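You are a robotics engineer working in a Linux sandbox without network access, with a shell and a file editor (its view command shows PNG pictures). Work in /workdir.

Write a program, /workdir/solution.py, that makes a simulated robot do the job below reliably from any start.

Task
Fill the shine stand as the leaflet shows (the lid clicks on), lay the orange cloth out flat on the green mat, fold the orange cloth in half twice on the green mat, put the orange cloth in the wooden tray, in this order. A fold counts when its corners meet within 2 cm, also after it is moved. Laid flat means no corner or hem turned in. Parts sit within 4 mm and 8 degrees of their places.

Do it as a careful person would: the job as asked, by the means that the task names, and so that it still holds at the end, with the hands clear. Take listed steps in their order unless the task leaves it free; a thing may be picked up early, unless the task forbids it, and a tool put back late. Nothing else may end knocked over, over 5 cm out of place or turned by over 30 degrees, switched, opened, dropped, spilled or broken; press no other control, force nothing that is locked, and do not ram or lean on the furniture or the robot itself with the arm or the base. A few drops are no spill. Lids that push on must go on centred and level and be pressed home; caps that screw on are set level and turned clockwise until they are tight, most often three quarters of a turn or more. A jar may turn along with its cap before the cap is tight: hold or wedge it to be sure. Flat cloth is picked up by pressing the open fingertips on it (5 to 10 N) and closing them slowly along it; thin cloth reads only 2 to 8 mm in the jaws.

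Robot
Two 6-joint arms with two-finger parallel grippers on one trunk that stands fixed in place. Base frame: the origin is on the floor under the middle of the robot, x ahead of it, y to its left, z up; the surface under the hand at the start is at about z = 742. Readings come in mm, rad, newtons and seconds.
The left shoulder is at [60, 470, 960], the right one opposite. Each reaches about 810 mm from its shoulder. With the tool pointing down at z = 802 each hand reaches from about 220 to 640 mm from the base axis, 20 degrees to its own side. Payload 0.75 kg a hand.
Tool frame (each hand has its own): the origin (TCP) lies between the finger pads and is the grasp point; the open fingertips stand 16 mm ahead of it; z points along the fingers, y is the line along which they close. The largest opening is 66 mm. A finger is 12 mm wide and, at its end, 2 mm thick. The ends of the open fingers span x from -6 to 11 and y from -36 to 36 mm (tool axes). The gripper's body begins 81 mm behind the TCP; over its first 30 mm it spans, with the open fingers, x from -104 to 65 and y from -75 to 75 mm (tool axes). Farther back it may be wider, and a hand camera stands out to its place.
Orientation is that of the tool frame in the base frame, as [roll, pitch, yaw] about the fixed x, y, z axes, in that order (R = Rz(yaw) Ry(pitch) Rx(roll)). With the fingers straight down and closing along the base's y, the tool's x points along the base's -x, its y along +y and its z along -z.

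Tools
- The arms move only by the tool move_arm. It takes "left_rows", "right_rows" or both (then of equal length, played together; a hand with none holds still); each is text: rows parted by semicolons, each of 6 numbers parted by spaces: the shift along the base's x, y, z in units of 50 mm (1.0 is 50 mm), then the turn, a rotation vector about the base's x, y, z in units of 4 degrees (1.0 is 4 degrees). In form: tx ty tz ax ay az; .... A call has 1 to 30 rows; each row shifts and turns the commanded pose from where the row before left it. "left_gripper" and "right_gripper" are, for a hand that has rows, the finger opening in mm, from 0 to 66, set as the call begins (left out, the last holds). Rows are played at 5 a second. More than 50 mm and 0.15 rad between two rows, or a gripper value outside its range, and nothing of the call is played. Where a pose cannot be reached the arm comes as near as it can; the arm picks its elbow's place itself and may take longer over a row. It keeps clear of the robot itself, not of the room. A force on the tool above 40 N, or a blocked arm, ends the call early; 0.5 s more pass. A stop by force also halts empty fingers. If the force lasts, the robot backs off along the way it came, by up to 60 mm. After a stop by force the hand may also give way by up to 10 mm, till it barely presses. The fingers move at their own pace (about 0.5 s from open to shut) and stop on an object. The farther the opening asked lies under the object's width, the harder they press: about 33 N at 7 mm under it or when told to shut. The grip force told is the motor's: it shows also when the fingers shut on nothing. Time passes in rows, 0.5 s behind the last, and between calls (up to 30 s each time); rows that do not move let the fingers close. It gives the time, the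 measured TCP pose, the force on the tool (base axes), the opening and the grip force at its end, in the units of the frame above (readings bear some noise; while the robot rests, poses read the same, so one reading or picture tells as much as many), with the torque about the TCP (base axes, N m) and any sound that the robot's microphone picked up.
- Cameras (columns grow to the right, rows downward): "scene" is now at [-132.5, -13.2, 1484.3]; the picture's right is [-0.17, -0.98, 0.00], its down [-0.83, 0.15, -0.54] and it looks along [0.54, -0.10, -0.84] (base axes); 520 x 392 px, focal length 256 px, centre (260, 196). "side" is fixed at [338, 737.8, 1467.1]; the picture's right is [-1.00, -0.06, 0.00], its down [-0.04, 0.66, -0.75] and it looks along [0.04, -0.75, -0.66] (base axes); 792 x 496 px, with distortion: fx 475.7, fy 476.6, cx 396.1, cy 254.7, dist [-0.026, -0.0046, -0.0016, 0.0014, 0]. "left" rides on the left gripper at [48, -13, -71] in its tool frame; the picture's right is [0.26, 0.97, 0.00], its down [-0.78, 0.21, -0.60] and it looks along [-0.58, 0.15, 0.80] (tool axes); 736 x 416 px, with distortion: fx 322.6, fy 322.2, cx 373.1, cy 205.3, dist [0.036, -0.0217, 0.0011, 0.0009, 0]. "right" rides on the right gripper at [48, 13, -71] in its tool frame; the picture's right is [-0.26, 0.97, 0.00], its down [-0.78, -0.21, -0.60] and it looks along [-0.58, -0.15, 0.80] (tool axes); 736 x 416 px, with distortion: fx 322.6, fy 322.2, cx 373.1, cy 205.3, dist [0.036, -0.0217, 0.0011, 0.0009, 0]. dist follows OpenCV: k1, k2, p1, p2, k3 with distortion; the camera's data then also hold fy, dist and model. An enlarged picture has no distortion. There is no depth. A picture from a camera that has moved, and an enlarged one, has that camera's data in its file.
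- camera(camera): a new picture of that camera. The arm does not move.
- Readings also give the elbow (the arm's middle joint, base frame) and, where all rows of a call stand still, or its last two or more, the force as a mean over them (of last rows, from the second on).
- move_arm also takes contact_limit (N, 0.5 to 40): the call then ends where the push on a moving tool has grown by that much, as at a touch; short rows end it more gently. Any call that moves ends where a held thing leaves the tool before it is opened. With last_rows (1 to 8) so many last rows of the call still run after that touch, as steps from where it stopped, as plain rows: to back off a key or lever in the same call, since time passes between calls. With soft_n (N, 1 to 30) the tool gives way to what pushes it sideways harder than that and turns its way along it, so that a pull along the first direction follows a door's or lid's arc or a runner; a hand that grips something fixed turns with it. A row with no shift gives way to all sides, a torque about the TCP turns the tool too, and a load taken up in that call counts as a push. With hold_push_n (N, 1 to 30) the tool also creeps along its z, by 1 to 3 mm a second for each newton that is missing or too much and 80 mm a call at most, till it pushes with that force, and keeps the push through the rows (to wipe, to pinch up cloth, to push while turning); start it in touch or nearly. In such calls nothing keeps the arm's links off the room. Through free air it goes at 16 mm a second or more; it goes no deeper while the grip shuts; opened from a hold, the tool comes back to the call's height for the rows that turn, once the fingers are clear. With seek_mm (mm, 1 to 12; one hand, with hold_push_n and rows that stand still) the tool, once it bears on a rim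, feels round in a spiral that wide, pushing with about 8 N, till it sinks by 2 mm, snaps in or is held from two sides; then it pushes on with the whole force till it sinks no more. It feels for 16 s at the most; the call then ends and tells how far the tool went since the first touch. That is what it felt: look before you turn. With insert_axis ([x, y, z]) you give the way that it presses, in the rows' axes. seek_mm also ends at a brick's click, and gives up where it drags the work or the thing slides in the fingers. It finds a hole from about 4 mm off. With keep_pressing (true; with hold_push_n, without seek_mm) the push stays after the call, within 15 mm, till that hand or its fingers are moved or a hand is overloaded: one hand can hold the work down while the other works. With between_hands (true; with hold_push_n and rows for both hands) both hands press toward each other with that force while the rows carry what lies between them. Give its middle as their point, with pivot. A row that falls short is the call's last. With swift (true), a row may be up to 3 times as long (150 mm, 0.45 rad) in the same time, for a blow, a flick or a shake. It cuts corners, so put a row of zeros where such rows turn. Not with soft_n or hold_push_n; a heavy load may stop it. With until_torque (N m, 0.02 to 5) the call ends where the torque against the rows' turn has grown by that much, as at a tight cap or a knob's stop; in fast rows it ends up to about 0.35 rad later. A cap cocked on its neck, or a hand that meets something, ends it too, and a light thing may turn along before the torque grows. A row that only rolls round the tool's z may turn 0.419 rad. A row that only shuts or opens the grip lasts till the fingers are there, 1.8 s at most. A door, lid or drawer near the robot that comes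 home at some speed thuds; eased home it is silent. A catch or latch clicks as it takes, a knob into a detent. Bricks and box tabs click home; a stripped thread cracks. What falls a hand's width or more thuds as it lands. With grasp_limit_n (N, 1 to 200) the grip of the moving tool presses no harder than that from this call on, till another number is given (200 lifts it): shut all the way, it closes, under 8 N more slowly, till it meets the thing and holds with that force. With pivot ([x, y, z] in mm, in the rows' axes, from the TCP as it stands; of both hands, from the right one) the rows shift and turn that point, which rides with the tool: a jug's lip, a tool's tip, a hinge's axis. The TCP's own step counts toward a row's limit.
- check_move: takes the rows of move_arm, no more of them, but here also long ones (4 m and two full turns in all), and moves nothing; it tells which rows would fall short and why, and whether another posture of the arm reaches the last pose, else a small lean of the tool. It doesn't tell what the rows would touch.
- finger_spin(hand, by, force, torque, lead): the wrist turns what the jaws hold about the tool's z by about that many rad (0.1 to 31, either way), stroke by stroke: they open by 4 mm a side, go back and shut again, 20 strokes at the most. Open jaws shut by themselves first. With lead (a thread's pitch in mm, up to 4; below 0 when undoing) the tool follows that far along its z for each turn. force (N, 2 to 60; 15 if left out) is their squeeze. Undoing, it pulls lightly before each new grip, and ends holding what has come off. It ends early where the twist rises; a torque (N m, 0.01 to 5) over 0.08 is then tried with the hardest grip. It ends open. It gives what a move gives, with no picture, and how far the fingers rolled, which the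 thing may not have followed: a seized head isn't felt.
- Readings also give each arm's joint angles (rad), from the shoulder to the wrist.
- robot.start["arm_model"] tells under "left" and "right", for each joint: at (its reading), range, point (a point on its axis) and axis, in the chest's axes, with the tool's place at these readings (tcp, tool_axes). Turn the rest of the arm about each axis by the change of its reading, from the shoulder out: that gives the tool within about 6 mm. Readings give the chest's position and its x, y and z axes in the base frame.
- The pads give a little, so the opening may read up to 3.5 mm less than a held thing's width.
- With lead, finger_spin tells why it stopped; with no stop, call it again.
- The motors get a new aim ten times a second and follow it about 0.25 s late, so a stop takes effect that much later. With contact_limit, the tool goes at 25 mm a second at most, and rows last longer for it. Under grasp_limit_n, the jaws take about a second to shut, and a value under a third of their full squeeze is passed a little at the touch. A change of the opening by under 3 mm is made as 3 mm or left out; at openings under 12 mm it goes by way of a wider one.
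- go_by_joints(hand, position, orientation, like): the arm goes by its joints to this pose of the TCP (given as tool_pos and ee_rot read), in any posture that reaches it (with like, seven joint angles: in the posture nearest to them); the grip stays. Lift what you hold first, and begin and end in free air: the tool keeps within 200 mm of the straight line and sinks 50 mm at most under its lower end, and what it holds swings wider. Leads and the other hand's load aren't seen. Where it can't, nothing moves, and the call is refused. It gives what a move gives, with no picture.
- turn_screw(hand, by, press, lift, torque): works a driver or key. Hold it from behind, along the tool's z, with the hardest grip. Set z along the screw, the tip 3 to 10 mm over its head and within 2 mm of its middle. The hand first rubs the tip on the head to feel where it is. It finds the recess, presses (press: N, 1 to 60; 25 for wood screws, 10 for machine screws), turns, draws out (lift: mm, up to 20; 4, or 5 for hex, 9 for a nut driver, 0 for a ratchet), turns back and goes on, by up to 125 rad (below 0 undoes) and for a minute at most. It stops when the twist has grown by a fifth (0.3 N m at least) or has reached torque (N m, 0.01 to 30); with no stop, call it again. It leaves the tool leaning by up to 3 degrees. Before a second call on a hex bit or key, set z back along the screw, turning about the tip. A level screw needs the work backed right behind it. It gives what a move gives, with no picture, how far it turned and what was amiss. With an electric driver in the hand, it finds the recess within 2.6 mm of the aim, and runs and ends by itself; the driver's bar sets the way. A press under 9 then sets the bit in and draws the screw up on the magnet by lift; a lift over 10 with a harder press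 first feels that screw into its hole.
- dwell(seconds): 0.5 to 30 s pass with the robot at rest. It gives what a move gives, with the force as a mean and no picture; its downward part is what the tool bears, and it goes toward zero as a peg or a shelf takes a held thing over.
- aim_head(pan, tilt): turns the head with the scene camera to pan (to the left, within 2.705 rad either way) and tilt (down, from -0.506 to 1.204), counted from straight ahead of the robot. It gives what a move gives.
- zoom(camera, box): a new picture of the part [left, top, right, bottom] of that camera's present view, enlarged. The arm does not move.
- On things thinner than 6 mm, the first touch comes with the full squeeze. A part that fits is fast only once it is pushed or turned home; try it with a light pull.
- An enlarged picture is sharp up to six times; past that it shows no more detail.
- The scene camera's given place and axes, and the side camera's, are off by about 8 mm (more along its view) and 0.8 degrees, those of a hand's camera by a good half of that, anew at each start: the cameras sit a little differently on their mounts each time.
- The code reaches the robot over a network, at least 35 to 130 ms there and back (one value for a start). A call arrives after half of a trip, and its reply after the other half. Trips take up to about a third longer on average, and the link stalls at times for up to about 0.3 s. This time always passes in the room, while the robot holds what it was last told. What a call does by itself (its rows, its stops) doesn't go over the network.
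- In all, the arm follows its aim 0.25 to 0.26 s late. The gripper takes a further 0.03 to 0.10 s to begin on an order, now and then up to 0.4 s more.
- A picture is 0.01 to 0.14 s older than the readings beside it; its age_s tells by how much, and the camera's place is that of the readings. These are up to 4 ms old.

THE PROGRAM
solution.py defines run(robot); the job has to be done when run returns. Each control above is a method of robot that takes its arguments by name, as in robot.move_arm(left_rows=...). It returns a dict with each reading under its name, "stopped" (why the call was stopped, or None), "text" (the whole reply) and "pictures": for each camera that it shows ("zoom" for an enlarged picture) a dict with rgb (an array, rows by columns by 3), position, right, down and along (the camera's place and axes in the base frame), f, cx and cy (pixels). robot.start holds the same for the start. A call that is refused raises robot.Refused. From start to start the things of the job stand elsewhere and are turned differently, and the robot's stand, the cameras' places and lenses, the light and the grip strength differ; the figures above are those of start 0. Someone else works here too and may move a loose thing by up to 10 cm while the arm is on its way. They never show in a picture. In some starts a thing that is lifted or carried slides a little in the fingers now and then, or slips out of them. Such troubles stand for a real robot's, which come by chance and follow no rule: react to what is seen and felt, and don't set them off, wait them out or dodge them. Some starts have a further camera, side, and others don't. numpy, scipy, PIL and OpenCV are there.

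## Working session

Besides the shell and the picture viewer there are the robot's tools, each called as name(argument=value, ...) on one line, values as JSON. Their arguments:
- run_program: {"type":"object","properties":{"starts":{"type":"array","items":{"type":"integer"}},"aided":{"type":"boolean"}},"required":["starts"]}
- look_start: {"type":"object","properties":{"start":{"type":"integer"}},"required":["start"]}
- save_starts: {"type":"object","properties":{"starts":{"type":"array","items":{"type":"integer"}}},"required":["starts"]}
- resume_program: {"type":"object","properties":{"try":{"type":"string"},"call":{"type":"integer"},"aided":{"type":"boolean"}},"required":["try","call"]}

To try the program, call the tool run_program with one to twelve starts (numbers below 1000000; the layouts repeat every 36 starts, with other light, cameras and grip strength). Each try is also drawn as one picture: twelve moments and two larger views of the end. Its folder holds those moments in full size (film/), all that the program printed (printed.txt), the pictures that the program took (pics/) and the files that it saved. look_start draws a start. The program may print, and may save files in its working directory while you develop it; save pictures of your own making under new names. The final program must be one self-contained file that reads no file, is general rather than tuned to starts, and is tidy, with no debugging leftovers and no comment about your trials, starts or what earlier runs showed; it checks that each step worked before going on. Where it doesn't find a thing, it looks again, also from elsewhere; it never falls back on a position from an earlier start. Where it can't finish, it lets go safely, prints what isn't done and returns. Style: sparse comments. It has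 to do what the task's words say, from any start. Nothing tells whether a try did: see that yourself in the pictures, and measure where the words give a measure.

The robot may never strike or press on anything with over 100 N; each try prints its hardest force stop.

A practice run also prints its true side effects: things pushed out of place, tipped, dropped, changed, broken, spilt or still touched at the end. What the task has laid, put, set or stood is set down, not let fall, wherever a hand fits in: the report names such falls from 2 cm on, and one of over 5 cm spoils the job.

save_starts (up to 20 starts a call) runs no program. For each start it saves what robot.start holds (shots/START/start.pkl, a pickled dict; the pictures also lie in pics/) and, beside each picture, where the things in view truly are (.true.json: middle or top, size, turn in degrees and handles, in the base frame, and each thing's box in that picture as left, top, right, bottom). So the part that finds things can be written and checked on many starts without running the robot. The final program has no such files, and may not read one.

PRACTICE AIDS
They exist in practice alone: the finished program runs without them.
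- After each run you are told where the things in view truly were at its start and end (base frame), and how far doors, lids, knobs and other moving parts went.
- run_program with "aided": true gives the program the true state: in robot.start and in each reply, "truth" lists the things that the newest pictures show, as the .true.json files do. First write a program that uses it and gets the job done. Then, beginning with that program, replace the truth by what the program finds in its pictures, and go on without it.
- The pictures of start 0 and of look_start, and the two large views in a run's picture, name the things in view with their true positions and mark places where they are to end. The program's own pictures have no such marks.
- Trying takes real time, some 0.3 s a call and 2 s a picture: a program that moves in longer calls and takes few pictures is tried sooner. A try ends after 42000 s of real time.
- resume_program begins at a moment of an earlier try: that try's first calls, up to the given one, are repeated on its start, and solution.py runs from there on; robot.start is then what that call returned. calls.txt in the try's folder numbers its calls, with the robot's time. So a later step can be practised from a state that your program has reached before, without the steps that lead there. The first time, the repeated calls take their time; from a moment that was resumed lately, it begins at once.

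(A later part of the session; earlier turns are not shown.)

```bash
cd /workdir && cat src/clothvis.py src/devlib.py; cat dev/rep.py
```

```text
from core import *
from calib import *

# ---------------------------------------------------------------- seeing the cloth

CLOTH_WIDTH, CLOTH_LENGTH = 290.0, 350.0


def chroma(rgb):
    logs = np.log(blur(rgb, 0.8) + 8)
    return logs[..., :2] - logs[..., 1:]


def cloth_mask(view, mat):
    """Orange on the mat, and where it goes on past the mat's edge."""
    pixels = np.stack(np.meshgrid(*map(np.arange, view.size)), -1)
    beyond = np.abs(mat.local(view.on_level(pixels, MAT_Z))[..., :2]).max(-1) - MAT_HALF
    tint = chroma(view.rgb)
    red, light = tint[..., 0], blur(view.rgb[..., 0], 0.8)
    sure = cv2.erode(largest_blob((beyond < -4) & (red > 0.2) & (tint[..., 1] > 0.25)), disc(3)) > 0
    if sure.sum() < 200:
        return None
    cloth, bright = np.median(red[sure]), np.median(light[sure])
    rim = (beyond > 4) & (beyond < 14) & (light > 0.4 * bright)
    wood = np.percentile(red[rim], 40) if rim.any() else 0.4 * cloth
    green = (beyond < -4) & (red < -0.2)
    dull = np.median(light[green]) if green.any() else 0.3 * bright
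    on_mat = (beyond < -1.5) & (red > 0.08) & ((light > (bright + dull) / 2) | (red > 0.6 * cloth))
    off_mat = (beyond < 90) & (red > 0.3 * wood + 0.7 * cloth) & (light > 0.75 * bright)
    mask = cv2.morphologyEx((on_mat | off_mat).astype(np.uint8), cv2.MORPH_OPEN, disc(1))
    labels = cv2.connectedComponents(mask)[1]
    return ndimage.binary_fill_holes(labels == np.bincount(labels[sure & (mask > 0)]).argmax())


def even_outline(view, mask, z):
    """The mask's outline at height z, anticlockwise, a point to the millimetre."""
    points = view.on_level(ndimage.gaussian_filter1d(outline(mask), 0.8, axis=0, mode="wrap"), z)
    if cv2.contourArea(points[:, :2].astype(np.float32), True) < 0:
        points = points[::-1]
    points = np.r_[points, points[:1]]
    run = np.r_[0, np.cumsum(norm(np.diff(points, axis=0)))]
    return np.stack([np.interp(np.arange(0, run[-1]), run, column) for column in points.T], -1)


class Corner:
    """A corner of an outline, from straight lines fitted to either side of it."""

    def __init__(self, edge, index, span=32):
        self.index = index
        lines, self.kink = [], 0.0
        for side in (-1, 1):
            points = edge[(index + side * np.arange(5, 55)) % len(edge), :2]
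            self.kink = max(self.kink, np.ptp(points @ np.linalg.svd(points - points.mean(0))[2][1]))
            points = edge[(index + side * np.arange(6, span)) % len(edge), :2]
            direction = np.linalg.svd(points - points.mean(0))[2][0]
            lines.append((points.mean(0), direction * np.sign(direction @ (points[-1] - points[0]))))
        (a, u), (b, v) = lines
        self.angle = np.arccos(np.clip(u @ v, -1, 1))
        self.inward = heading(u + v)
        meet = a + u * np.linalg.lstsq(np.c_[u, -v], b - a, rcond=None)[0][0]
        self.p = at_height(meet if norm(meet - edge[index, :2]) < 7 else edge[index], MAT_Z)
        self.bluntness = norm(meet - edge[index, :2])


class ClothShape:
    def __init__(self, view, mask, z=MAT_Z + 2):
        self.view, self.mask = view, mask
        self.edge = edge = even_outline(view, mask, z)
        flat = edge[:, :2].astype(np.float32)
        self.area = cv2.contourArea(flat)
        moments = cv2.moments(flat)
        self.centre = np.array([moments["m10"] / moments["m00"], moments["m01"] / moments["m00"], MAT_Z])
        before, after = unit(edge - np.roll(edge, 16, 0)), unit(np.roll(edge, -16, 0) - edge)
        turn = np.arctan2(np.cross(before, after)[:, 2], (before * after).sum(1))
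        sharp = (turn == ndimage.maximum_filter1d(turn, 31, mode="wrap")) & (turn > 0.8)
        self.corners = [Corner(edge, index) for index in np.flatnonzero(sharp)]

    def box(self):
        """The smallest box round the cloth: its pose, turned least from the base's axes, and its sides."""
        centre, size, angle = cv2.minAreaRect(self.edge[:, :2].astype(np.float32))
        yaw = wrap(np.radians(angle), np.pi / 2)
        swapped = abs(np.sin(np.radians(angle) - yaw)) > 0.5
        return Pose(at_height(centre, MAT_Z), rot_z(yaw)), np.array(size[::-1] if swapped else size)

    def corner_toward(self, frame, way):
        return Corner(self.edge, (frame.local(self.edge)[:, :2] @ way).argmax())

    def extremes(self):
        """The outermost corners: near left, near right, far right, far left."""
        return [self.corner_toward(self.box()[0], way) for way in ((-1, 1), (-1, -1), (1, -1), (1, 1))]

    def edge_at(self, frame, x):
        """The outline's point at x on the frame's +y side."""
        local = frame.local(self.edge)
        return at_height(frame.apply([x, (local[:, 1] - 9 * np.maximum(np.abs(local[:, 0] - x) - 5, 0)).max(), 0]), MAT_Z)

    def sides(self):
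        """The lengths of the near, right, far and left side."""
        points = np.array([corner.p for corner in self.extremes()])
        return norm(points - np.roll(points, -1, 0))

    def creases(self, margin):
        """The area of the dark lines that tucks and edges make more than margin inside the outline."""
        scale, light = self.view.scale(self.centre), blur(self.view.rgb[..., 0], 0.7)
        dark = light < 0.7 * cv2.morphologyEx(light, cv2.MORPH_CLOSE, disc(4 * scale))
        return cv2.erode(self.mask.astype(np.uint8), disc(margin * scale))[dark].sum() / scale ** 2

    def measures(self, long, short, leeway):
        """Whether it is about a rectangle of that size."""
        size = np.sort(self.box()[1])
        return np.abs(size - [short, long]).max() < leeway and self.area > 0.8 * size.prod()

    def is_doubled(self):
        return self.measures(CLOTH_WIDTH + 25, CLOTH_LENGTH / 2 + 13, 28)

    def is_flat(self):
        log('is_flat', I(self.sides()), I([c.kink for c in self.extremes()]), I([c.angle * 57.3 for c in self.extremes()]), int(self.creases(4)), round(self.area / 290 / 350, 3))  # DEV
        return (self.area > 0.97 * CLOTH_WIDTH * CLOTH_LENGTH and self.creases(4) < 15
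                and (self.sides() > [CLOTH_WIDTH - 10, CLOTH_LENGTH - 11] * 2).all()
                and all(corner.kink < 6.5 and 1.2 < corner.angle < 1.85 for corner in self.extremes()))

    def is_folded_once(self):
        log('is_folded', I(self.sides()), int(self.creases(4)))  # DEV
        return self.creases(14) < 17 and np.abs(self.sides() - [CLOTH_WIDTH + 6, CLOTH_LENGTH / 2 + 3] * 2).max() < 19

    def still_in(self, view, mat):
        """Whether a new picture, in which the arms may hide much, has the outline in the same place."""
        outward = np.cross(unit(np.roll(self.edge, -6, 0) - np.roll(self.edge, 6, 0)), UP)
        points = np.array([self.edge - 4 * outward, self.edge + 4 * outward])
        points = points[:, np.abs(mat.local(points[1])[:, :2]).max(1) < MAT_HALF - 3]
        red = sample(chroma(view.rgb), view.project(points))[..., 0] * [[1], [-1]]
        log('still', (red > 0.25).sum(), (red < -0.25).sum())  # DEV
        return (red < -0.25).sum() < 25 + 0.05 * (red > 0.25).sum()


def see_cloth(rig, mat, point=None, radius=330, height=2):
    for _ in range(2):
        view = rig.head_view(mat.p - [25, 0, 0] if point is None else point, radius)
        mask = cloth_mask(view, mat)
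        if mask is not None:
            return ClothShape(view, mask, MAT_Z + height)
        point, radius = None, 450
    raise Trouble("the cloth was not found on the mat")


def see_cloth_in_tray(rig, tray, earlier):
    """Finds the cloth against the wood by the tint that it had in an earlier picture."""
    view = rig.head_view(tray.p, 260)
    like = (chroma(view.rgb) > 0.72 * np.median(chroma(earlier.view.rgb)[earlier.mask], 0)).all(2)
    mask = largest_blob(cv2.morphologyEx(like.astype(np.uint8), cv2.MORPH_OPEN, disc(3)))
    if mask.sum() < 500:
        return None
    return ClothShape(view, cv2.fillConvexPoly(mask, cv2.convexHull(np.int32(outline(mask))), 1) > 0, MAT_Z + 8)
import os,pickle,time,sys
from core import *
np.set_printoptions(precision=1,suppress=True,linewidth=190)
class Proxy:
    "records every call, for offline work"
    def __init__(s,robot): s._r=robot; s.start=robot.start; s.Refused=robot.Refused; s.calls=[]; s.truth={t['name']:t for t in robot.start.get('truth',[])}
    def __getattr__(s,n):
        f=getattr(s._r,n)
        def g(**k):
            try: r=f(**k)
            except s.Refused as e: log('REFUSED',len(s.calls),n,e); raise
            s.calls.append((n,k,r))
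            if r.get('pictures'): s.truth.update({t['name']:t for t in r.get('truth',[])})
            if r['stopped']: log('STOPPED',len(s.calls),r['stopped'])
            if not r.get('pictures'):
                for l in r['text'].split('\n'):
                    if not l.startswith(('t:','left_','right_','left joints','right joints','chest','head pan','stops so far')) and l.strip() and l!=r['stopped']: log('TEXT',len(s.calls),l[:200])
            return r
        return g
_f=None
def log(*a,**k):
    global _f
    if _f is None: _f=open('log.txt','w')
    print(*a,file=_f,flush=True,**k)
def save_state(rig,name,**extra):
    r=rig.robot; rig.robot=None
    pickle.dump((rig,extra),open(name+'.pkl','wb')); rig.robot=r; log('state',name,'at call',len(r.calls))
def load_state(robot,path):
    rig,extra=pickle.load(open(path,'rb')); rig.robot=robot; rig.snaps=0; return rig,extra
def cloth_truth(rig,mat,tag=''):
    v=rig.head_view(mat.p-[25,0,0],310); t=rig.robot.truth['orange cloth']; c=np.array(t['own_corners'])
    log(tag,len(rig.robot.calls),'cloth',(c-at_height(mat.p,0)).astype(int).tolist(),t['lies_open'],t['top_z'],'sides',norm(c-np.roll(c,-1,0)))
    return c
def peek(rig,p,r=150):
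    if 'side' not in SIDE: return
    v=SIDE['side']; c=v.project(p); h=r*v.scale(p)*np.array([1,.63])
    rig.robot.zoom(camera='side',box=[float(x) for x in np.r_[c-h,c+h]])
SIDE={}
def side_init(rig):
    try: SIDE['side']=View(rig.robot.camera(camera='side')['pictures']['side'])
    except Exception as e: log('no side',e)
S6=[1,1,1,57,57,57]
def st(rig,tag,*arms):
    log(tag,len(rig.robot.calls),*['%s %.1f %.1f %.1f F%d %d %d o%.1f'%(a.side[0],*a.aim.twist_to(a.pose)[:3],*a.force.round(),a.opening) for a in arms or rig.arms])
def begin(robot):
    from calib import find_mat,calibrate_hands
    robot=Proxy(robot); rig=Rig(robot); path='/workdir/cache/%d.pkl'%start_no()
    if os.path.exists(path):
        old,ex=pickle.load(open(path,'rb')); mat,tm=ex['mat'],ex['true_mat']; rig.head=old.head
        for a,b in zip(rig.arms,old.arms): a.calibration=b.calibration; a.lead=b.lead
        for arm in rig.arms: rig.jump(arm,arm.home)
        rig.take(robot.aim_head(pan=-0.06,tilt=0.88)); rig.take(robot.dwell(seconds=.5))
        from calib import fit_grid
        rig.head=rig.head.placed(fit_grid(rig.head_view(mat.p-[25,0,0],310),mat,(8,4,2))[0].pose)
    else:
        for arm in rig.arms: rig.jump(arm,arm.home)
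        mat=find_mat(rig); tm=np.array(robot.truth['green mat']['top'])
        calibrate_hands(rig,mat); rig.park(); save_state(rig,'cal',mat=mat,true_mat=tm)
    from calib import recentre
    mat=recentre(rig,mat); side_init(rig); TM.append(tm)
    return rig,mat
TM=[]
def resume(robot,path):
    rig,ex=load_state(Proxy(robot),'/workdir/runs/'+path+'.pkl'); TM.append(ex['true_mat']); side_init(rig); return rig,ex['mat']
def checkpoint(rig,mat,name): save_state(rig,name,mat=mat,true_mat=TM[0])
def start_no(): return int(os.getcwd().split('start')[-1].split('_')[0])
def ctruth(rig,tag=''):
    t=rig.robot.truth.get('orange cloth')
    if not t or not TM: return
    c=np.array(t['own_corners'])-TM[0]
    log(tag,len(rig.robot.calls),'TRUE',c.astype(int).tolist(),t['lies_open'],t['top_z'],'sides',norm(c-np.roll(c,-1,0)))
    return c
NAMES={'wax tin':'small wax tin','tin lid':'blue tin lid','bottle':'white lotion bottle','dauber':'dauber','brush':'red shine brush'}
def ptruth(rig,mat,kind,pose):
    t=rig.robot.truth.get(NAMES[kind.name])
    if not t or not TM: return ''
    return 'TRUE %.1f %.1f %.1f t%d'%(*(mat.apply(np.array(t['centre'])-TM[0])-pose.apply([0,0,kind.height/2])),t['tilt'])
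KEPT=[]
def keep(name,*a):
    KEPT.append(name); pickle.dump(a,open('k%02d %s.pkl'%(len(KEPT),name),'wb'))

_play=Rig.play
def _checked(self,paths,**k):
    from clear import hand_points,Solid
    from scipy.spatial import cKDTree
    P=hand_points(40); B=Solid(Pose([-120,0,0]),(300,700),0,870); n=len(next(iter(paths.values()))); gap=body=stand=999
    for i in list(range(0,n,2))+[n-1]:
        a,b=[(paths[x][i] if x in paths else x.aim).apply(P) for x in self.arms]
        gap=min(gap,cKDTree(a).query(b[::2],distance_upper_bound=60)[0].min()); body=min(body,B.distance(a).min(),B.distance(b).min())
        if VS: stand=min(stand,*[S.distance(np.r_[a,b]).min() for S in VS])
    if gap<8 or body<5 or stand<15: log('TEXT close',len(self.robot.calls),'gap %.0f body %.0f stand %.0f'%(gap,body,stand))
    return _play(self,paths,**k)
Rig.play=_checked
def spread(c,n):
    if c is None: return ''
    d=c[:,None]-c[None]
    if n==1: d=np.array([c[3]-c[0],c[2]-c[1]])
    return 'xy %.0f 3d %.0f'%(norm(d[...,:2]).max(),norm(d).max())+(' %s'%d.astype(int).tolist() if n==1 else '')
def snap(rig,name,point,radius):
    v=rig.head_view(point,radius); cv2.imwrite('v_%s.png'%name,v.rgb[...,::-1]); return v
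def sidesnap(rig,name,p,r):
    if 'side' not in SIDE: return
    v=SIDE['side']; c=v.project(p); h=r*v.scale(p)*np.array([1,.63])
    cv2.imwrite('v_%s.png'%name,rig.robot.zoom(camera='side',box=[float(x) for x in np.r_[c-h,c+h]])['pictures']['zoom']['rgb'][...,::-1])

def true_corners(f): return f.mat.apply(np.array(f.rig.robot.truth['orange cloth']['own_corners'])-TM[0])
def I(v): return str(np.round(v).astype(int).tolist()).replace(' ','')
def note(f,name,shape,F,pts=()):
    cv2.imwrite('v_%s.png'%name,shape.view.rgb[...,::-1]); c=true_corners(f); keep(name,shape.view,f.mat,F,c)
    log('NOTE',name,'FL,FR,NR,NL',I(F.local(c)),'seen',I(F.local(pts)[:,:2]) if len(pts) else '')

VS=[]
def virtual_stand(mat):
    from things import BOTTLE_POCKET,BUSH,TIN_POCKET,SLOT
    from clear import Solid,post
    S=mat@Pose([25.5,325,0])
    VS[:]=[Solid(S,(65,90),0,758),post(S.apply([*BOTTLE_POCKET,0]),16,818),post(S.apply([*BUSH,0]),13,854),post(S.apply([*TIN_POCKET,0]),27,782),Solid(S@Pose([*SLOT,0]),(17,55),0,780)]
def again(f,step,s):
    from cloth import Mishap
    for k in range(3):
        try: return step(s)
        except Mishap as e:
            log('TROUBLE',step.__name__,e)
            if 'pinch' not in str(e) and 'moved' not in str(e): raise
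            f.rig.move({a:[a.aim.shifted(-UP*15*(a.opening<15))] for a in f.rig.arms},step=10)
            f.rig.move({a:[a.aim.shifted(UP*110)] for a in f.rig.arms},grip=40,step=15); f.rig.park(); s=f.see()
    raise Trouble('gave up')

def away(rig):
    "fewer things in view at the end"
    rig.robot.aim_head(pan=-2.6,tilt=-.4)
    if min(a.opening for a in rig.arms)>15: rig.move({a:[a.tool(a.shoulder+[420,0,330],0,1.5)] for a in rig.arms})
Arm.cocked=False

def report(f,step,s):
    name=dict(spread='flat0',flatten='flat',fold_once='fold1',fold_again='fold2',stow='tray').get(step,step); c=true_corners(f)
    note(f,name,s,f.place if name=='fold2' else f.mat)
    if 'flat' in name: log('RESULT flat',f.rig.robot.truth['orange cloth']['lies_open'],I(norm(c-np.roll(c,-1,0))))
    if name=='fold1': log('RESULT f1',spread(c,1))
    if name=='fold2': log('RESULT f2',spread(c,2),I(f.place.local(c)))
    if name=='face': log('RESULT face',spread(c,2))
    if name=='tray': log('RESULT stow',spread(c,2),I(f.mat.local(c)))
    else: checkpoint(f.rig,f.mat,name)
"compact report of a run: NL-FL (and NR-FR) by stage"
import glob,re,sys,numpy as np
J=lambda v:','.join(map(str,v))
for d in sorted(glob.glob('/workdir/runs/%s_*'%sys.argv[1]),key=lambda d:int(d.split('start')[-1])):
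    out=[]
    for l in open(d+'/log.txt'):
        w=l.split(); m=re.search(r'\[\[.*?\]\]',l); c=m and np.array(eval(m.group(0)))
        if l.startswith('RESULT flat'): out.append('%s'%w[2])
        elif l.startswith('NOTE flat'): out.append('z%d e%d'%(c[:,2].max(),np.abs(c[:,:2]).max()))
        elif l.startswith('RESULT f1'): out.append('F1 %s (%s|%s)'%(w[5],J(c[0]),J(c[1])))
        elif l.startswith(('NOTE turn','TR up')): out.append('%s %s'%(w[1],J((c[3]-c[0])[:2]))+(' S%s%s'%(w[-2],w[-1]) if w[1]=='up' else ''))
        elif l.startswith('TR drift'): out.append('drift %s %s'%(w[2],w[3]))
        elif l.startswith('TR held'): out.append('held %s %s %s'%(w[2],J((c[0]-c[1])[::2]),w[-1]))
        elif l.startswith('RESULT f2'): out.append('F2 %s (%s)'%(w[5],'|'.join(J(p[:2]) for p in c)))
        elif l.startswith('TR r2'): s2=c; out.append('jaw %s'%w[-1][:-1])
        elif l.startswith('RESULT stow'): out.append('END %s dy %s'%(w[5],J(((c-c[0])-(s2-s2[0]))[1:,1])))
        elif l.startswith(('TROUBLE','STOP','REFUSED','SAY','DONE')) or l.startswith('TEXT') and 'close' not in l and 'heard' not in l: out.append('!'+l.strip()[:70])
    print(d.split('start')[-1]+':',*out,sep='  ')
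```

run_program(starts=[37,38,41,42,43,44,48,49,51,52])

```text
start 37: the program ran to its end; ended at 633 s after 399 calls; force stops 0; side effects: none; picture: runs/075_start37/film.png
truly, at the start (base frame, mm): small wax tin middle [241.0, 160.0, 754.0], turned 138.0 degrees; white lotion bottle middle [260.0, 334.0, 775.0], turned 57.0 degrees; red shine brush middle [347.0, 162.0, 756.0], turned 129.0 degrees; dauber middle [355.0, 330.0, 797.0], turned -90.0 degrees; blue tin lid middle [252.0, 263.0, 745.0], turned 96.0 degrees; orange cloth middle [457.0, -58.0, 753.0], its own corners [[545.0, 43.0, 744.0], [608.0, -102.0, 743.0], [417.0, -199.0, 743.0], [280.0, 29.0, 743.0]], 52% lying open; green mat top [445.0, -100.0, 742.0], turned -90.0 degrees; wooden tray top [415.0, -450.0, 745.0], turned -90.0 degrees; steel shank middle [305.0, 450.0, 762.0], turned 0.0 degrees; cork filler middle [410.0, 450.0, 762.0], turned 0.0 degrees
truly, at the end (base frame, mm): small wax tin middle [445.0, 275.0, 762.0], turned 106.0 degrees; white lotion bottle middle [445.0, 180.0, 783.0], turned 28.0 degrees; red shine brush middle [506.0, 251.0, 763.0], turned 90.0 degrees; dauber middle [506.0, 160.0, 801.0], turned -93.0 degrees; blue tin lid middle [445.0, 275.0, 774.0], turned 112.0 degrees; orange cloth middle [410.0, -446.0, 749.0], its own corners [[326.0, -371.0, 749.0], [327.0, -369.0, 748.0], [326.0, -372.0, 746.0], [330.0, -383.0, 751.0]], 27% lying open; green mat top [445.0, -100.0, 742.0], turned -90.0 degrees; wooden tray top [415.0, -450.0, 745.0], turned -90.0 degrees; steel shank middle [305.0, 450.0, 762.0], turned 0.0 degrees; pale heel lift middle [305.0, 541.0, 763.0], turned -90.0 degrees; cork filler middle [410.0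, 450.0, 762.0], turned 0.0 degrees; dark heel lift middle [410.0, 541.0, 763.0], turned -90.0 degrees; wooden tray middle [415.0, -450.0, 753.0], turned -90.0 degrees; dark heel lift middle [305.0, 636.0, 763.0], turned -90.0 degrees; pale heel lift middle [410.0, 636.0, 763.0], turned -90.0 degrees; steel toe plate middle [516.0, 538.0, 761.0], turned -90.0 degrees
The job is done.

start 38: the program ran to its end; ended at 489 s after 294 calls; force stops 0; side effects: none; picture: runs/075_start38/film.png
truly, at the start (base frame, mm): small wax tin middle [346.0, 220.0, 754.0], turned -91.0 degrees; white lotion bottle middle [277.0, 337.0, 775.0], turned 16.0 degrees; red shine brush middle [412.0, 205.0, 755.0], turned -93.0 degrees; dauber middle [405.0, 330.0, 797.0], turned -90.0 degrees; blue tin lid middle [487.0, 374.0, 745.0], turned 3.0 degrees; orange cloth middle [465.0, -57.0, 753.0], its own corners [[538.0, 55.0, 744.0], [622.0, -76.0, 743.0], [438.0, -206.0, 743.0], [276.0, 5.0, 743.0]], 52% lying open; green mat top [495.0, -100.0, 742.0], turned -90.0 degrees; wooden tray top [465.0, -450.0, 745.0], turned -90.0 degrees; cork filler middle [460.0, 450.0, 762.0], turned 0.0 degrees; steel shank middle [355.0, 450.0, 762.0], turned 0.0 degrees; dark heel lift middle [460.0, 541.0, 763.0], turned -90.0 degrees; pale heel lift middle [355.0, 541.0, 763.0], turned -90.0 degrees; steel toe plate middle [566.0, 538.0, 761.0], turned -90.0 degrees; pale heel lift middle [460.0, 636.0, 763.0], turned -90.0 degrees
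truly, at the end (base frame, mm): small wax tin middle [496.0, 276.0, 762.0], turned -75.0 degrees; white lotion bottle middle [495.0, 181.0, 783.0], turned 16.0 degrees; red shine brush middle [557.0, 251.0, 763.0], turned -90.0 degrees; dauber middle [556.0, 158.0, 801.0], turned -106.0 degrees; blue tin lid middle [496.0, 276.0, 774.0], turned -72.0 degrees; orange cloth middle [466.0, -442.0, 749.0], its own corners [[389.0, -363.0, 750.0], [389.0, -357.0, 748.0], [382.0, -366.0, 746.0], [395.0, -375.0, 751.0]], 28% lying open; green mat top [495.0, -100.0, 742.0], turned -90.0 degrees; wooden tray top [465.0, -450.0, 745.0], turned -90.0 degrees; steel shank middle [355.0, 450.0, 762.0], turned 0.0 degrees; pale heel lift middle [355.0, 541.0, 763.0], turned -90.0 degrees; cork filler middle [460.0, 450.0, 762.0], turned 0.0 degrees; dark heel lift middle [355.0, 636.0, 763.0], turned -90.0 degrees; dark heel lift middle [460.0, 541.0, 763.0], turned -90.0 degrees; wooden tray middle [465.0, -450.0, 753.0], turned -90.0 degrees; pale heel lift middle [460.0, 636.0, 763.0], turned -90.0 degrees; steel toe plate middle [566.0, 538.0, 761.0], turned -90.0 degrees
The job is done.

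start 41: the program ran to its end; ended at 492 s after 314 calls; force stops 0; side effects: none; picture: runs/075_start41/film.png
truly, at the start (base frame, mm): small wax tin middle [346.0, 110.0, 754.0], turned 154.0 degrees; white lotion bottle middle [350.0, 238.0, 775.0], turned -147.0 degrees; red shine brush middle [446.0, 107.0, 756.0], turned 115.0 degrees; dauber middle [455.0, 280.0, 797.0], turned -90.0 degrees; blue tin lid middle [590.0, 302.0, 745.0], turned -35.0 degrees; orange cloth middle [527.0, -128.0, 753.0], its own corners [[588.0, -10.0, 744.0], [685.0, -136.0, 743.0], [512.0, -275.0, 743.0], [336.0, -83.0, 743.0]], 51% lying open; green mat top [545.0, -150.0, 742.0], turned -90.0 degrees; wooden tray top [515.0, -500.0, 745.0], turned -90.0 degrees; steel shank middle [405.0, 400.0, 762.0], turned 0.0 degrees; cork filler middle [510.0, 400.0, 762.0], turned 0.0 degrees; wooden tray middle [515.0, -500.0, 753.0], turned -90.0 degrees; pale heel lift middle [405.0, 491.0, 763.0], turned -90.0 degrees
truly, at the end (base frame, mm): small wax tin middle [545.0, 226.0, 762.0], turned -174.0 degrees; white lotion bottle middle [545.0, 131.0, 783.0], turned -131.0 degrees; red shine brush middle [605.0, 201.0, 763.0], turned 90.0 degrees; dauber middle [605.0, 109.0, 801.0], turned -94.0 degrees; blue tin lid middle [545.0, 226.0, 774.0], turned 12.0 degrees; orange cloth middle [513.0, -496.0, 749.0], its own corners [[424.0, -423.0, 749.0], [428.0, -420.0, 748.0], [431.0, -419.0, 746.0], [436.0, -435.0, 751.0]], 28% lying open; green mat top [545.0, -150.0, 742.0], turned -90.0 degrees; wooden tray top [515.0, -500.0, 745.0], turned -90.0 degrees; pale heel lift middle [405.0, 491.0, 763.0], turned -90.0 degrees; steel shank middle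 [405.0, 400.0, 762.0], turned 0.0 degrees; dark heel lift middle [405.0, 586.0, 763.0], turned -90.0 degrees; dark heel lift middle [510.0, 491.0, 763.0], turned -90.0 degrees; cork filler middle [510.0, 400.0, 762.0], turned 0.0 degrees; pale heel lift middle [510.0, 586.0, 763.0], turned -90.0 degrees; wooden tray middle [515.0, -500.0, 753.0], turned -90.0 degrees; steel toe plate middle [616.0, 489.0, 761.0], turned -90.0 degrees
The job is done.

start 42: the program ran to its end; ended at 454 s after 291 calls; force stops 0; side effects: none; picture: runs/075_start42/film.png
truly, at the start (base frame, mm): small wax tin middle [318.0, 138.0, 756.0], turned -92.0 degrees; white lotion bottle middle [314.0, 367.0, 775.0], turned -25.0 degrees; red shine brush middle [323.0, 255.0, 755.0], turned 140.0 degrees; dauber middle [405.0, 330.0, 797.0], turned -90.0 degrees; blue tin lid middle [543.0, 363.0, 745.0], turned -177.0 degrees; orange cloth middle [486.0, -140.0, 753.0], its own corners [[595.0, -63.0, 744.0], [622.0, -219.0, 743.0], [403.0, -266.0, 743.0], [335.0, -11.0, 743.0]], 52% lying open; green mat top [495.0, -100.0, 742.0], turned -90.0 degrees; wooden tray top [465.0, -450.0, 745.0], turned -90.0 degrees; steel shank middle [355.0, 450.0, 762.0], turned 0.0 degrees; cork filler middle [460.0, 450.0, 762.0], turned 0.0 degrees; pale heel lift middle [355.0, 541.0, 763.0], turned -90.0 degrees; wooden tray middle [465.0, -450.0, 753.0], turned -90.0 degrees; dark heel lift middle [460.0, 541.0, 763.0], turned -90.0 degrees
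truly, at the end (base frame, mm): small wax tin middle [495.0, 276.0, 762.0], turned -78.0 degrees; white lotion bottle middle [495.0, 181.0, 783.0], turned -40.0 degrees; red shine brush middle [556.0, 250.0, 763.0], turned 90.0 degrees; dauber middle [555.0, 157.0, 801.0], turned -106.0 degrees; blue tin lid middle [495.0, 276.0, 774.0], turned -148.0 degrees; orange cloth middle [460.0, -445.0, 749.0], its own corners [[382.0, -362.0, 749.0], [386.0, -354.0, 749.0], [380.0, -367.0, 746.0], [391.0, -372.0, 751.0]], 28% lying open; green mat top [495.0, -100.0, 742.0], turned -90.0 degrees; wooden tray top [465.0, -450.0, 745.0], turned -90.0 degrees; steel shank middle [355.0, 450.0, 762.0], turned 0.0 degrees; pale heel lift middle [355.0, 541.0, 763.0], turned -90.0 degrees; dark heel lift middle [355.0, 636.0, 763.0], turned -90.0 degrees; cork filler middle [460.0, 450.0, 762.0], turned 0.0 degrees; wooden tray middle [465.0, -450.0, 753.0], turned -90.0 degrees; dark heel lift middle [460.0, 541.0, 763.0], turned -90.0 degrees; pale heel lift middle [460.0, 636.0, 763.0], turned -90.0 degrees; steel toe plate middle [566.0, 538.0, 761.0], turned -90.0 degrees
The job is done.

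start 43: the program ran to its end; ended at 466 s after 299 calls; force stops 0; side effects: none; picture: runs/075_start43/film.png
truly, at the start (base frame, mm): small wax tin middle [250.0, 124.0, 754.0], turned -81.0 degrees; white lotion bottle middle [274.0, 306.0, 775.0], turned 52.0 degrees; red shine brush middle [348.0, 125.0, 755.0], turned 99.0 degrees; dauber middle [355.0, 280.0, 797.0], turned -90.0 degrees; blue tin lid middle [246.0, 223.0, 745.0], turned 100.0 degrees; orange cloth middle [448.0, -109.0, 753.0], its own corners [[516.0, 4.0, 744.0], [603.0, -128.0, 743.0], [424.0, -259.0, 743.0], [261.0, -54.0, 743.0]], 51% lying open; green mat top [445.0, -150.0, 742.0], turned -90.0 degrees; wooden tray top [415.0, -500.0, 745.0], turned -90.0 degrees; steel shank middle [305.0, 400.0, 762.0], turned 0.0 degrees; cork filler middle [410.0, 400.0, 762.0], turned 0.0 degrees; pale heel lift middle [305.0, 491.0, 763.0], turned -90.0 degrees; dark heel lift middle [410.0, 491.0, 763.0], turned -90.0 degrees
truly, at the end (base frame, mm): small wax tin middle [445.0, 226.0, 762.0], turned -113.0 degrees; white lotion bottle middle [445.0, 131.0, 783.0], turned 37.0 degrees; red shine brush middle [505.0, 201.0, 763.0], turned 90.0 degrees; dauber middle [507.0, 109.0, 801.0], turned -107.0 degrees; blue tin lid middle [445.0, 226.0, 774.0], turned 144.0 degrees; orange cloth middle [418.0, -495.0, 749.0], its own corners [[332.0, -416.0, 747.0], [342.0, -414.0, 747.0], [337.0, -420.0, 746.0], [340.0, -425.0, 751.0]], 28% lying open; green mat top [445.0, -150.0, 742.0], turned -90.0 degrees; wooden tray top [415.0, -500.0, 745.0], turned -90.0 degrees; pale heel lift middle [305.0, 491.0, 763.0], turned -90.0 degrees; steel shank middle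 [305.0, 400.0, 762.0], turned 0.0 degrees; dark heel lift middle [305.0, 586.0, 763.0], turned -90.0 degrees; dark heel lift middle [410.0, 491.0, 763.0], turned -90.0 degrees; cork filler middle [410.0, 400.0, 762.0], turned 0.0 degrees; wooden tray middle [415.0, -500.0, 753.0], turned -90.0 degrees; pale heel lift middle [410.0, 586.0, 763.0], turned -90.0 degrees; steel toe plate middle [516.0, 488.0, 761.0], turned -90.0 degrees
The job is done.

start 44: the program ran to its end; ended at 471 s after 303 calls; force stops 0; side effects: none; picture: runs/075_start44/film.png
truly, at the start (base frame, mm): small wax tin middle [295.0, 96.0, 754.0], turned 152.0 degrees; white lotion bottle middle [288.0, 283.0, 775.0], turned -95.0 degrees; red shine brush middle [386.0, 135.0, 755.0], turned 112.0 degrees; dauber middle [405.0, 230.0, 797.0], turned -90.0 degrees; blue tin lid middle [295.0, 210.0, 745.0], turned -87.0 degrees; orange cloth middle [543.0, -167.0, 753.0], its own corners [[643.0, -81.0, 744.0], [688.0, -232.0, 743.0], [471.0, -297.0, 743.0], [381.0, -54.0, 743.0]], 52% lying open; green mat top [495.0, -200.0, 742.0], turned -90.0 degrees; wooden tray top [465.0, -550.0, 745.0], turned -90.0 degrees; steel shank middle [355.0, 350.0, 762.0], turned 0.0 degrees; cork filler middle [460.0, 350.0, 762.0], turned 0.0 degrees; pale heel lift middle [355.0, 441.0, 763.0], turned -90.0 degrees; wooden tray middle [465.0, -550.0, 753.0], turned -90.0 degrees; dark heel lift middle [460.0, 441.0, 763.0], turned -90.0 degrees
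truly, at the end (base frame, mm): small wax tin middle [495.0, 176.0, 762.0], turned -175.0 degrees; white lotion bottle middle [495.0, 81.0, 783.0], turned -80.0 degrees; red shine brush middle [555.0, 151.0, 763.0], turned 90.0 degrees; dauber middle [556.0, 59.0, 801.0], turned -107.0 degrees; blue tin lid middle [495.0, 176.0, 774.0], turned -176.0 degrees; orange cloth middle [460.0, -541.0, 750.0], its own corners [[370.0, -465.0, 747.0], [372.0, -472.0, 746.0], [371.0, -479.0, 746.0], [396.0, -467.0, 751.0]], 26% lying open; green mat top [495.0, -200.0, 742.0], turned -90.0 degrees; wooden tray top [465.0, -550.0, 745.0], turned -90.0 degrees; pale heel lift middle [355.0, 441.0, 763.0], turned -90.0 degrees; dark heel lift middle [355.0, 536.0, 763.0], turned -90.0 degrees; steel shank middle [355.0, 350.0, 762.0], turned 0.0 degrees; dark heel lift middle [460.0, 441.0, 763.0], turned -90.0 degrees; pale heel lift middle [460.0, 536.0, 763.0], turned -90.0 degrees; wooden tray middle [465.0, -550.0, 753.0], turned -90.0 degrees; cork filler middle [460.0, 350.0, 762.0], turned 0.0 degrees; steel toe plate middle [566.0, 438.0, 761.0], turned -90.0 degrees
The job is done.

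start 48: the program ran to its end; ended at 468 s after 300 calls; force stops 0; side effects: none; picture: runs/075_start48/film.png
truly, at the start (base frame, mm): small wax tin middle [349.0, 92.0, 754.0], turned -71.0 degrees; white lotion bottle middle [372.0, 274.0, 775.0], turned 178.0 degrees; red shine brush middle [445.0, 120.0, 755.0], turned -109.0 degrees; dauber middle [455.0, 230.0, 797.0], turned -90.0 degrees; blue tin lid middle [451.0, 293.0, 745.0], turned 69.0 degrees; orange cloth middle [505.0, -187.0, 753.0], its own corners [[593.0, -87.0, 744.0], [657.0, -232.0, 743.0], [455.0, -328.0, 743.0], [330.0, -95.0, 743.0]], 52% lying open; green mat top [545.0, -200.0, 742.0], turned -90.0 degrees; wooden tray top [515.0, -550.0, 745.0], turned -90.0 degrees; steel shank middle [405.0, 350.0, 762.0], turned 0.0 degrees; cork filler middle [510.0, 350.0, 762.0], turned 0.0 degrees; pale heel lift middle [405.0, 441.0, 763.0], turned -90.0 degrees
truly, at the end (base frame, mm): small wax tin middle [545.0, 176.0, 762.0], turned -54.0 degrees; white lotion bottle middle [545.0, 80.0, 783.0], turned 134.0 degrees; red shine brush middle [605.0, 150.0, 763.0], turned 90.0 degrees; dauber middle [606.0, 59.0, 801.0], turned -75.0 degrees; blue tin lid middle [545.0, 176.0, 774.0], turned 144.0 degrees; orange cloth middle [513.0, -539.0, 749.0], its own corners [[424.0, -459.0, 747.0], [429.0, -467.0, 747.0], [426.0, -476.0, 746.0], [430.0, -474.0, 751.0]], 27% lying open; green mat top [545.0, -200.0, 742.0], turned -90.0 degrees; wooden tray top [515.0, -550.0, 745.0], turned -90.0 degrees; pale heel lift middle [405.0, 441.0, 763.0], turned -90.0 degrees; dark heel lift middle [405.0, 536.0, 763.0], turned -90.0 degrees; steel shank middle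 [405.0, 350.0, 762.0], turned 0.0 degrees; dark heel lift middle [510.0, 441.0, 763.0], turned -90.0 degrees; pale heel lift middle [510.0, 536.0, 763.0], turned -90.0 degrees; cork filler middle [510.0, 350.0, 762.0], turned 0.0 degrees; wooden tray middle [515.0, -550.0, 753.0], turned -90.0 degrees; steel toe plate middle [616.0, 439.0, 761.0], turned -90.0 degrees
The job is done.

start 49: the program ran to its end; ended at 482 s after 309 calls; force stops 0; side effects: none; picture: runs/075_start49/film.png
truly, at the start (base frame, mm): small wax tin middle [331.0, 129.0, 754.0], turned -23.0 degrees; white lotion bottle middle [351.0, 288.0, 775.0], turned -96.0 degrees; red shine brush middle [439.0, 118.0, 755.0], turned 20.0 degrees; dauber middle [455.0, 280.0, 797.0], turned -90.0 degrees; blue tin lid middle [340.0, 217.0, 745.0], turned -145.0 degrees; orange cloth middle [578.0, -201.0, 753.0], its own corners [[678.0, -114.0, 744.0], [723.0, -265.0, 743.0], [512.0, -332.0, 743.0], [418.0, -89.0, 743.0]], 52% lying open; green mat top [545.0, -150.0, 742.0], turned -90.0 degrees; wooden tray top [515.0, -500.0, 745.0], turned -90.0 degrees; wooden tray middle [515.0, -500.0, 753.0], turned -90.0 degrees
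truly, at the end (base frame, mm): small wax tin middle [545.0, 226.0, 762.0], turned -8.0 degrees; white lotion bottle middle [545.0, 130.0, 783.0], turned -95.0 degrees; red shine brush middle [605.0, 201.0, 763.0], turned -90.0 degrees; dauber middle [606.0, 110.0, 801.0], turned -91.0 degrees; blue tin lid middle [545.0, 226.0, 774.0], turned 140.0 degrees; orange cloth middle [512.0, -495.0, 749.0], its own corners [[428.0, -414.0, 748.0], [431.0, -417.0, 746.0], [428.0, -424.0, 746.0], [442.0, -421.0, 751.0]], 28% lying open; green mat top [545.0, -150.0, 742.0], turned -90.0 degrees; wooden tray top [515.0, -500.0, 745.0], turned -90.0 degrees; pale heel lift middle [405.0, 491.0, 763.0], turned -90.0 degrees; steel shank middle [405.0, 400.0, 762.0], turned 0.0 degrees; dark heel lift middle [405.0, 586.0, 763.0], turned -90.0 degrees; dark heel lift middle [510.0, 491.0, 763.0], turned -90.0 degrees; cork filler middle [510.0, 400.0, 762.0], turned 0.0 degrees; pale heel lift middle [510.0, 586.0, 763.0], turned -90.0 degrees; wooden tray middle [515.0, -500.0, 753.0], turned -90.0 degrees; steel toe plate middle [616.0, 488.0, 761.0], turned -90.0 degrees
The job is done.

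start 51: the program ran to its end; ended at 477 s after 298 calls; force stops 0; side effects: none; picture: runs/075_start51/film.png
truly, at the start (base frame, mm): small wax tin middle [305.0, 127.0, 754.0], turned -74.0 degrees; white lotion bottle middle [270.0, 372.0, 775.0], turned -58.0 degrees; red shine brush middle [381.0, 186.0, 755.0], turned 92.0 degrees; dauber middle [405.0, 280.0, 797.0], turned -90.0 degrees; blue tin lid middle [257.0, 281.0, 745.0], turned 35.0 degrees; orange cloth middle [462.0, -176.0, 753.0], its own corners [[552.0, -78.0, 743.0], [613.0, -224.0, 743.0], [409.0, -318.0, 743.0], [289.0, -78.0, 743.0]], 53% lying open; green mat top [495.0, -150.0, 742.0], turned -90.0 degrees; wooden tray top [465.0, -500.0, 745.0], turned -90.0 degrees; steel shank middle [355.0, 400.0, 762.0], turned 0.0 degrees; cork filler middle [460.0, 400.0, 762.0], turned 0.0 degrees; pale heel lift middle [355.0, 491.0, 763.0], turned -90.0 degrees; dark heel lift middle [460.0, 491.0, 763.0], turned -90.0 degrees; steel toe plate middle [566.0, 488.0, 761.0], turned -90.0 degrees
truly, at the end (base frame, mm): small wax tin middle [495.0, 226.0, 762.0], turned -43.0 degrees; white lotion bottle middle [495.0, 130.0, 783.0], turned -74.0 degrees; red shine brush middle [555.0, 201.0, 763.0], turned 90.0 degrees; dauber middle [556.0, 109.0, 801.0], turned -91.0 degrees; blue tin lid middle [495.0, 226.0, 774.0], turned 51.0 degrees; orange cloth middle [464.0, -492.0, 749.0], its own corners [[376.0, -415.0, 749.0], [384.0, -411.0, 748.0], [383.0, -416.0, 746.0], [389.0, -428.0, 751.0]], 27% lying open; green mat top [495.0, -150.0, 742.0], turned -90.0 degrees; wooden tray top [465.0, -500.0, 745.0], turned -90.0 degrees; pale heel lift middle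 [355.0, 491.0, 763.0], turned -90.0 degrees; steel shank middle [355.0, 400.0, 762.0], turned 0.0 degrees; dark heel lift middle [355.0, 586.0, 763.0], turned -90.0 degrees; dark heel lift middle [460.0, 491.0, 763.0], turned -90.0 degrees; cork filler middle [460.0, 400.0, 762.0], turned 0.0 degrees; wooden tray middle [465.0, -500.0, 753.0], turned -90.0 degrees; pale heel lift middle [460.0, 586.0, 763.0], turned -90.0 degrees; steel toe plate middle [566.0, 488.0, 761.0], turned -90.0 degrees
The job is done.

start 52: the program ran to its end; ended at 548 s after 329 calls; force stops 0; side effects: none; picture: runs/075_start52/film.png
truly, at the start (base frame, mm): small wax tin middle [370.0, 123.0, 754.0], turned -35.0 degrees; white lotion bottle middle [333.0, 210.0, 775.0], turned 98.0 degrees; red shine brush middle [458.0, 164.0, 755.0], turned -83.0 degrees; dauber middle [455.0, 280.0, 797.0], turned -90.0 degrees; blue tin lid middle [340.0, 331.0, 745.0], turned -174.0 degrees; orange cloth middle [585.0, -178.0, 753.0], its own corners [[694.0, -101.0, 744.0], [722.0, -257.0, 743.0], [508.0, -303.0, 743.0], [433.0, -51.0, 743.0]], 52% lying open; green mat top [545.0, -150.0, 742.0], turned -90.0 degrees; wooden tray top [515.0, -500.0, 745.0], turned -90.0 degrees; steel shank middle [405.0, 400.0, 762.0], turned 0.0 degrees; cork filler middle [510.0, 400.0, 762.0], turned 0.0 degrees
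truly, at the end (base frame, mm): small wax tin middle [545.0, 226.0, 762.0], turned -37.0 degrees; white lotion bottle middle [545.0, 131.0, 783.0], turned 113.0 degrees; red shine brush middle [605.0, 200.0, 763.0], turned 90.0 degrees; dauber middle [605.0, 109.0, 801.0], turned -89.0 degrees; blue tin lid middle [545.0, 226.0, 774.0], turned 139.0 degrees; orange cloth middle [508.0, -494.0, 750.0], its own corners [[421.0, -411.0, 747.0], [429.0, -424.0, 747.0], [431.0, -418.0, 746.0], [419.0, -439.0, 750.0]], 27% lying open; green mat top [545.0, -150.0, 742.0], turned -90.0 degrees; wooden tray top [515.0, -500.0, 745.0], turned -90.0 degrees; pale heel lift middle [405.0, 491.0, 763.0], turned -90.0 degrees; steel shank middle [405.0, 400.0, 762.0], turned 0.0 degrees; dark heel lift middle [405.0, 586.0, 763.0], turned -90.0 degrees; dark heel lift middle [510.0, 491.0, 763.0], turned -90.0 degrees; cork filler middle [510.0, 400.0, 762.0], turned 0.0 degrees; pale heel lift middle [510.0, 586.0, 763.0], turned -90.0 degrees; wooden tray middle [515.0, -500.0, 753.0], turned -90.0 degrees; steel toe plate middle [616.0, 488.0, 761.0], turned -90.0 degrees
The job is done.
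```

```bash
cd /workdir && cp solution.py dev/solution_075.py && python3 dev/rep.py 074; for s in 1 2 3 5 13 16 7 8 12; do echo "== $s"; grep -E "^TR (l0|l1|l2|t0)" runs/074_start$s/log.txt | sed -E 's/\[\[.*\]\]//' ; done; cat dev/grid.py
```

```text
1:  z2 e179  0.99  z2 e181  0.99  F1 12 (-5,-6,0|-3,-11,0)  turn 7,-3  up 7,-3 S131[-9,8,0]  held [25,16] 8,-6 2.2  drift [13,0,0] -7  F2 20 (4,-9|-2,-2|10,-16|12,-9)  jaw 2.9  END 21 dy 5,14,1  !DONE
2:  z2 e201  0.98  z2 e206  1.0  F1 12 (-4,-9,0|-4,-10,0)  turn 11,-4  up 8,-3 S128[-9,9,0]  held [26,24] 10,-3 2.5  drift [2,5,0] -19  F2 12 (0,0|1,3|9,-5|11,3)  jaw 3.4  END 13 dy -2,6,0  !DONE
3:  z2 e201  0.99  z1 e205  0.99  F1 14 (-7,-11,0|-2,-12,0)  turn 11,-5  up 9,-3 S130[-9,3,0]  held [30,11] 11,-6 2.7  drift [9,-1,0] -12  F2 19 (5,-15|-1,-3|11,-11|15,-13)  jaw 8.7  END 23 dy 1,1,-5  !DONE
5:  z1 e203  1.0  z1 e204  1.0  F1 15 (-5,-11,0|-8,-12,-1)  turn 11,-4  up 9,-2 S124[-9,10,0]  held [9,18] 7,-2 2.6  drift [8,0,0] -13  F2 21 (-3,-5|2,-7|15,-16|7,0)  jaw 3.1  END 24 dy -7,0,-8  !DONE
7:  z2 e178  0.99  z2 e182  0.99  !STOPPED 46 stopped in row 3 (right hand): the held thing left the tool  !SAY fold_once the pinch missed  F1 14 (-4,-12,1|-4,-12,4)  turn 12,-6  up 10,-1 S130[-12,3,0]  held [29,13] 13,-5 2.5  drift [5,-1,0] 10  F2 18 (1,-5|5,-2|0,-4|17,-4)  jaw 3.2  END 22 dy 2,3,-1  !DONE
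8:  z3 e204  0.99  z1 e211  1.0  F1 16 (-6,-8,0|-8,-13,0)  turn 8,-5  up 7,-9 S129[2,5,0]  held [53,6] 15,-20 1.6  held [59,9] 18,-22 1.6  held [24,31] -41,-15 2.8  drift [1,0,0] -20  F2 49 (41,12|-6,18|-7,3|1,-1)  jaw 4.3  END 74 dy 7,22,-3  !DONE
12:  z2 e207  0.94  !SAY flatten the cloth does not lie flat  z2 e208  0.98  z2 e214  0.99  F1 13 (-5,-9,0|-5,-11,0)  turn 10,-3  !SAY fold_again the fold was not caught  up 6,2 S142[-3,-6,0]  held [18,32] 3,14 2.2  drift [0,1,0] -11  F2 44 (-9,-4|3,-8|24,-15|-7,16)  jaw 2.9  END 26 dy 3,15,-1  !DONE
13:  z4 e205  0.99  z1 e212  1.0  F1 13 (-5,-9,0|-7,-10,0)  turn 9,-4  up 8,-5 S131[-10,6,0]  held [25,12] 12,-7 2.3  drift [4,-1,0] -14  F2 13 (4,-11|-1,0|9,-8|8,-10)  jaw 2.7  END 15 dy 0,0,-3  !DONE
16:  z2 e201  0.99  z1 e208  1.0  F1 14 (-5,-11,0|3,-13,0)  turn 10,-3  up 9,-4 S128[-10,7,0]  held [24,18] 15,-3 2.6  drift [7,-1,0] -13  F2 19 (0,-7|3,-1|1,1|17,-5)  jaw 10.9  END 32 dy 3,12,-2  !DONE
== 1
TR l0  tip [-2,5,11] lag [2,-1,2] F [-3,4,4] [25.9, 0.0]
TR l1  tip [0,29,11] lag [0,0,1] F [5,-5,-3] [25.9, 0.0]
TR l2  tip [0,29,11] lag [0,0,1] F [2,-2,-1] [2.2, 0.0]
TR t0  tip [49,109,4] lag [2,1,0] F [2,0,11] [2.2, 0.0]
== 2
TR l0  tip [-1,4,8] lag [1,0,0] F [-4,3,2] [25.9, 0.0]
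TR l1  tip [0,32,12] lag [0,-2,3] F [5,-5,-4] [25.9, 0.0]
TR l2  tip [0,31,11] lag [0,-1,3] F [6,-4,-1] [2.2, 0.0]
TR t0  tip [45,108,5] lag [1,1,2] F [2,1,11] [2.2, 0.0]
== 3
TR l0  tip [-2,3,14] lag [2,-1,3] F [-4,4,3] [26.1, 0.0]
TR l1  tip [0,28,11] lag [0,1,0] F [5,-4,-5] [26.1, 0.0]
TR l2  tip [0,28,12] lag [0,0,0] F [5,-3,-1] [2.1, 0.0]
TR t0  tip [39,104,3] lag [-1,0,0] F [0,1,12] [2.1, 0.0]
== 5
TR l0  tip [1,2,7] lag [-1,2,-1] F [-4,4,2] [26.0, 0.0]
TR l1  tip [0,29,10] lag [0,1,1] F [6,-6,-3] [26.0, 0.0]
TR l2  tip [1,30,10] lag [-1,0,2] F [5,-5,-1] [2.0, 0.0]
TR t0  tip [43,104,3] lag [0,0,0] F [2,3,11] [2.0, 0.0]
== 13
TR l0  tip [-2,3,11] lag [1,0,2] F [-4,3,2] [25.8, 0.0]
TR l1  tip [-1,28,11] lag [1,1,1] F [5,-5,-4] [25.8, 0.0]
TR l2  tip [0,29,11] lag [0,1,1] F [5,-5,-1] [2.3, 0.0]
TR t0  tip [41,108,3] lag [1,1,0] F [1,2,10] [2.3, 0.0]
== 16
TR l0  tip [-5,3,18] lag [5,-1,7] F [-6,6,10] [26.0, 0.0]
TR l1  tip [-1,28,12] lag [1,1,0] F [7,-4,-4] [26.0, 0.0]
TR l2  tip [-2,28,13] lag [2,0,1] F [6,-4,-1] [2.1, 0.0]
TR t0  tip [47,107,4] lag [1,1,1] F [2,4,11] [2.1, 0.0]
== 7
TR l0  tip [-2,4,10] lag [2,-1,0] F [-5,7,7] [25.8, 0.0]
TR l1  tip [0,30,13] lag [0,0,2] F [6,-7,-3] [26.0, 0.0]
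TR l2  tip [1,30,13] lag [-1,0,2] F [3,-3,-1] [2.3, 0.0]
TR t0  tip [39,104,4] lag [0,1,0] F [-1,0,14] [2.3, 0.0]
== 8
TR l0  tip [0,3,9] lag [0,1,0] F [-4,5,2] [26.0, 0.0]
TR l1  tip [-1,30,10] lag [1,0,-1] F [8,-8,-4] [26.0, 0.0]
TR l2  tip [3,33,12] lag [-3,-3,1] F [7,-8,-1] [2.8, 0.0]
TR t0  tip [39,104,2] lag [1,0,-1] F [2,1,11] [2.5, 0.0]
== 12
TR l0  tip [-6,3,19] lag [6,-1,8] F [-5,6,10] [25.9, 0.0]
TR l1  tip [-8,28,19] lag [8,0,8] F [7,-5,0] [25.9, 0.0]
TR l2  tip [-7,28,19] lag [7,0,8] F [6,-5,1] [0.0, 0.0]
TR l0  tip [-4,4,19] lag [4,-2,8] F [-4,6,12] [25.9, 0.0]
TR l1  tip [-3,28,14] lag [3,1,2] F [7,-6,-3] [25.9, 0.0]
TR l2  tip [-2,27,12] lag [2,1,1] F [5,-5,-1] [1.9, 0.0]
TR t0  tip [41,106,3] lag [1,-1,0] F [1,-1,11] [1.9, 0.0]
"grid.py RUN W name... : a row per name, a column per start"
import cv2,numpy as np,sys,glob,os,re
ds=sorted(sum([glob.glob('/workdir/runs/%s*'%r) for r in sys.argv[1].split(',')],[]),key=lambda d:list(map(int,re.findall(r'\d+',d)))); W=int(sys.argv[2]); rows=[]
for k in sys.argv[3:]:
    R=[]
    for d in ds:
        f=f'{d}/v_{k}.png'; a=cv2.imread(f) if os.path.exists(f) else None
        if a is not None:
            if a.shape[1]==736: a=np.rot90(a[0:330,240:570],1 if k in('over','set','out') else -1)
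            a=cv2.resize(a,(W,W*a.shape[0]//a.shape[1]),interpolation=cv2.INTER_AREA); cv2.putText(a,d.split('start')[-1]+' '+k,(2,12),0,.45,(255,255,255))
        R.append(a)
    h=max([len(a) for a in R if a is not None],default=1); rows.append(np.hstack([np.zeros((h,W,3),np.uint8) if a is None else a for a in R]))
cv2.imwrite('/workdir/tmp/v.png',np.vstack(rows))
```

```bash
cd /workdir && python3 dev/grid.py 074 380 l0 l1 l2 hl gl >/dev/null; python3 -c "
from PIL import Image; print(Image.open('/workdir/tmp/v.png').size)"
```

```text
(3420, 1712)
```

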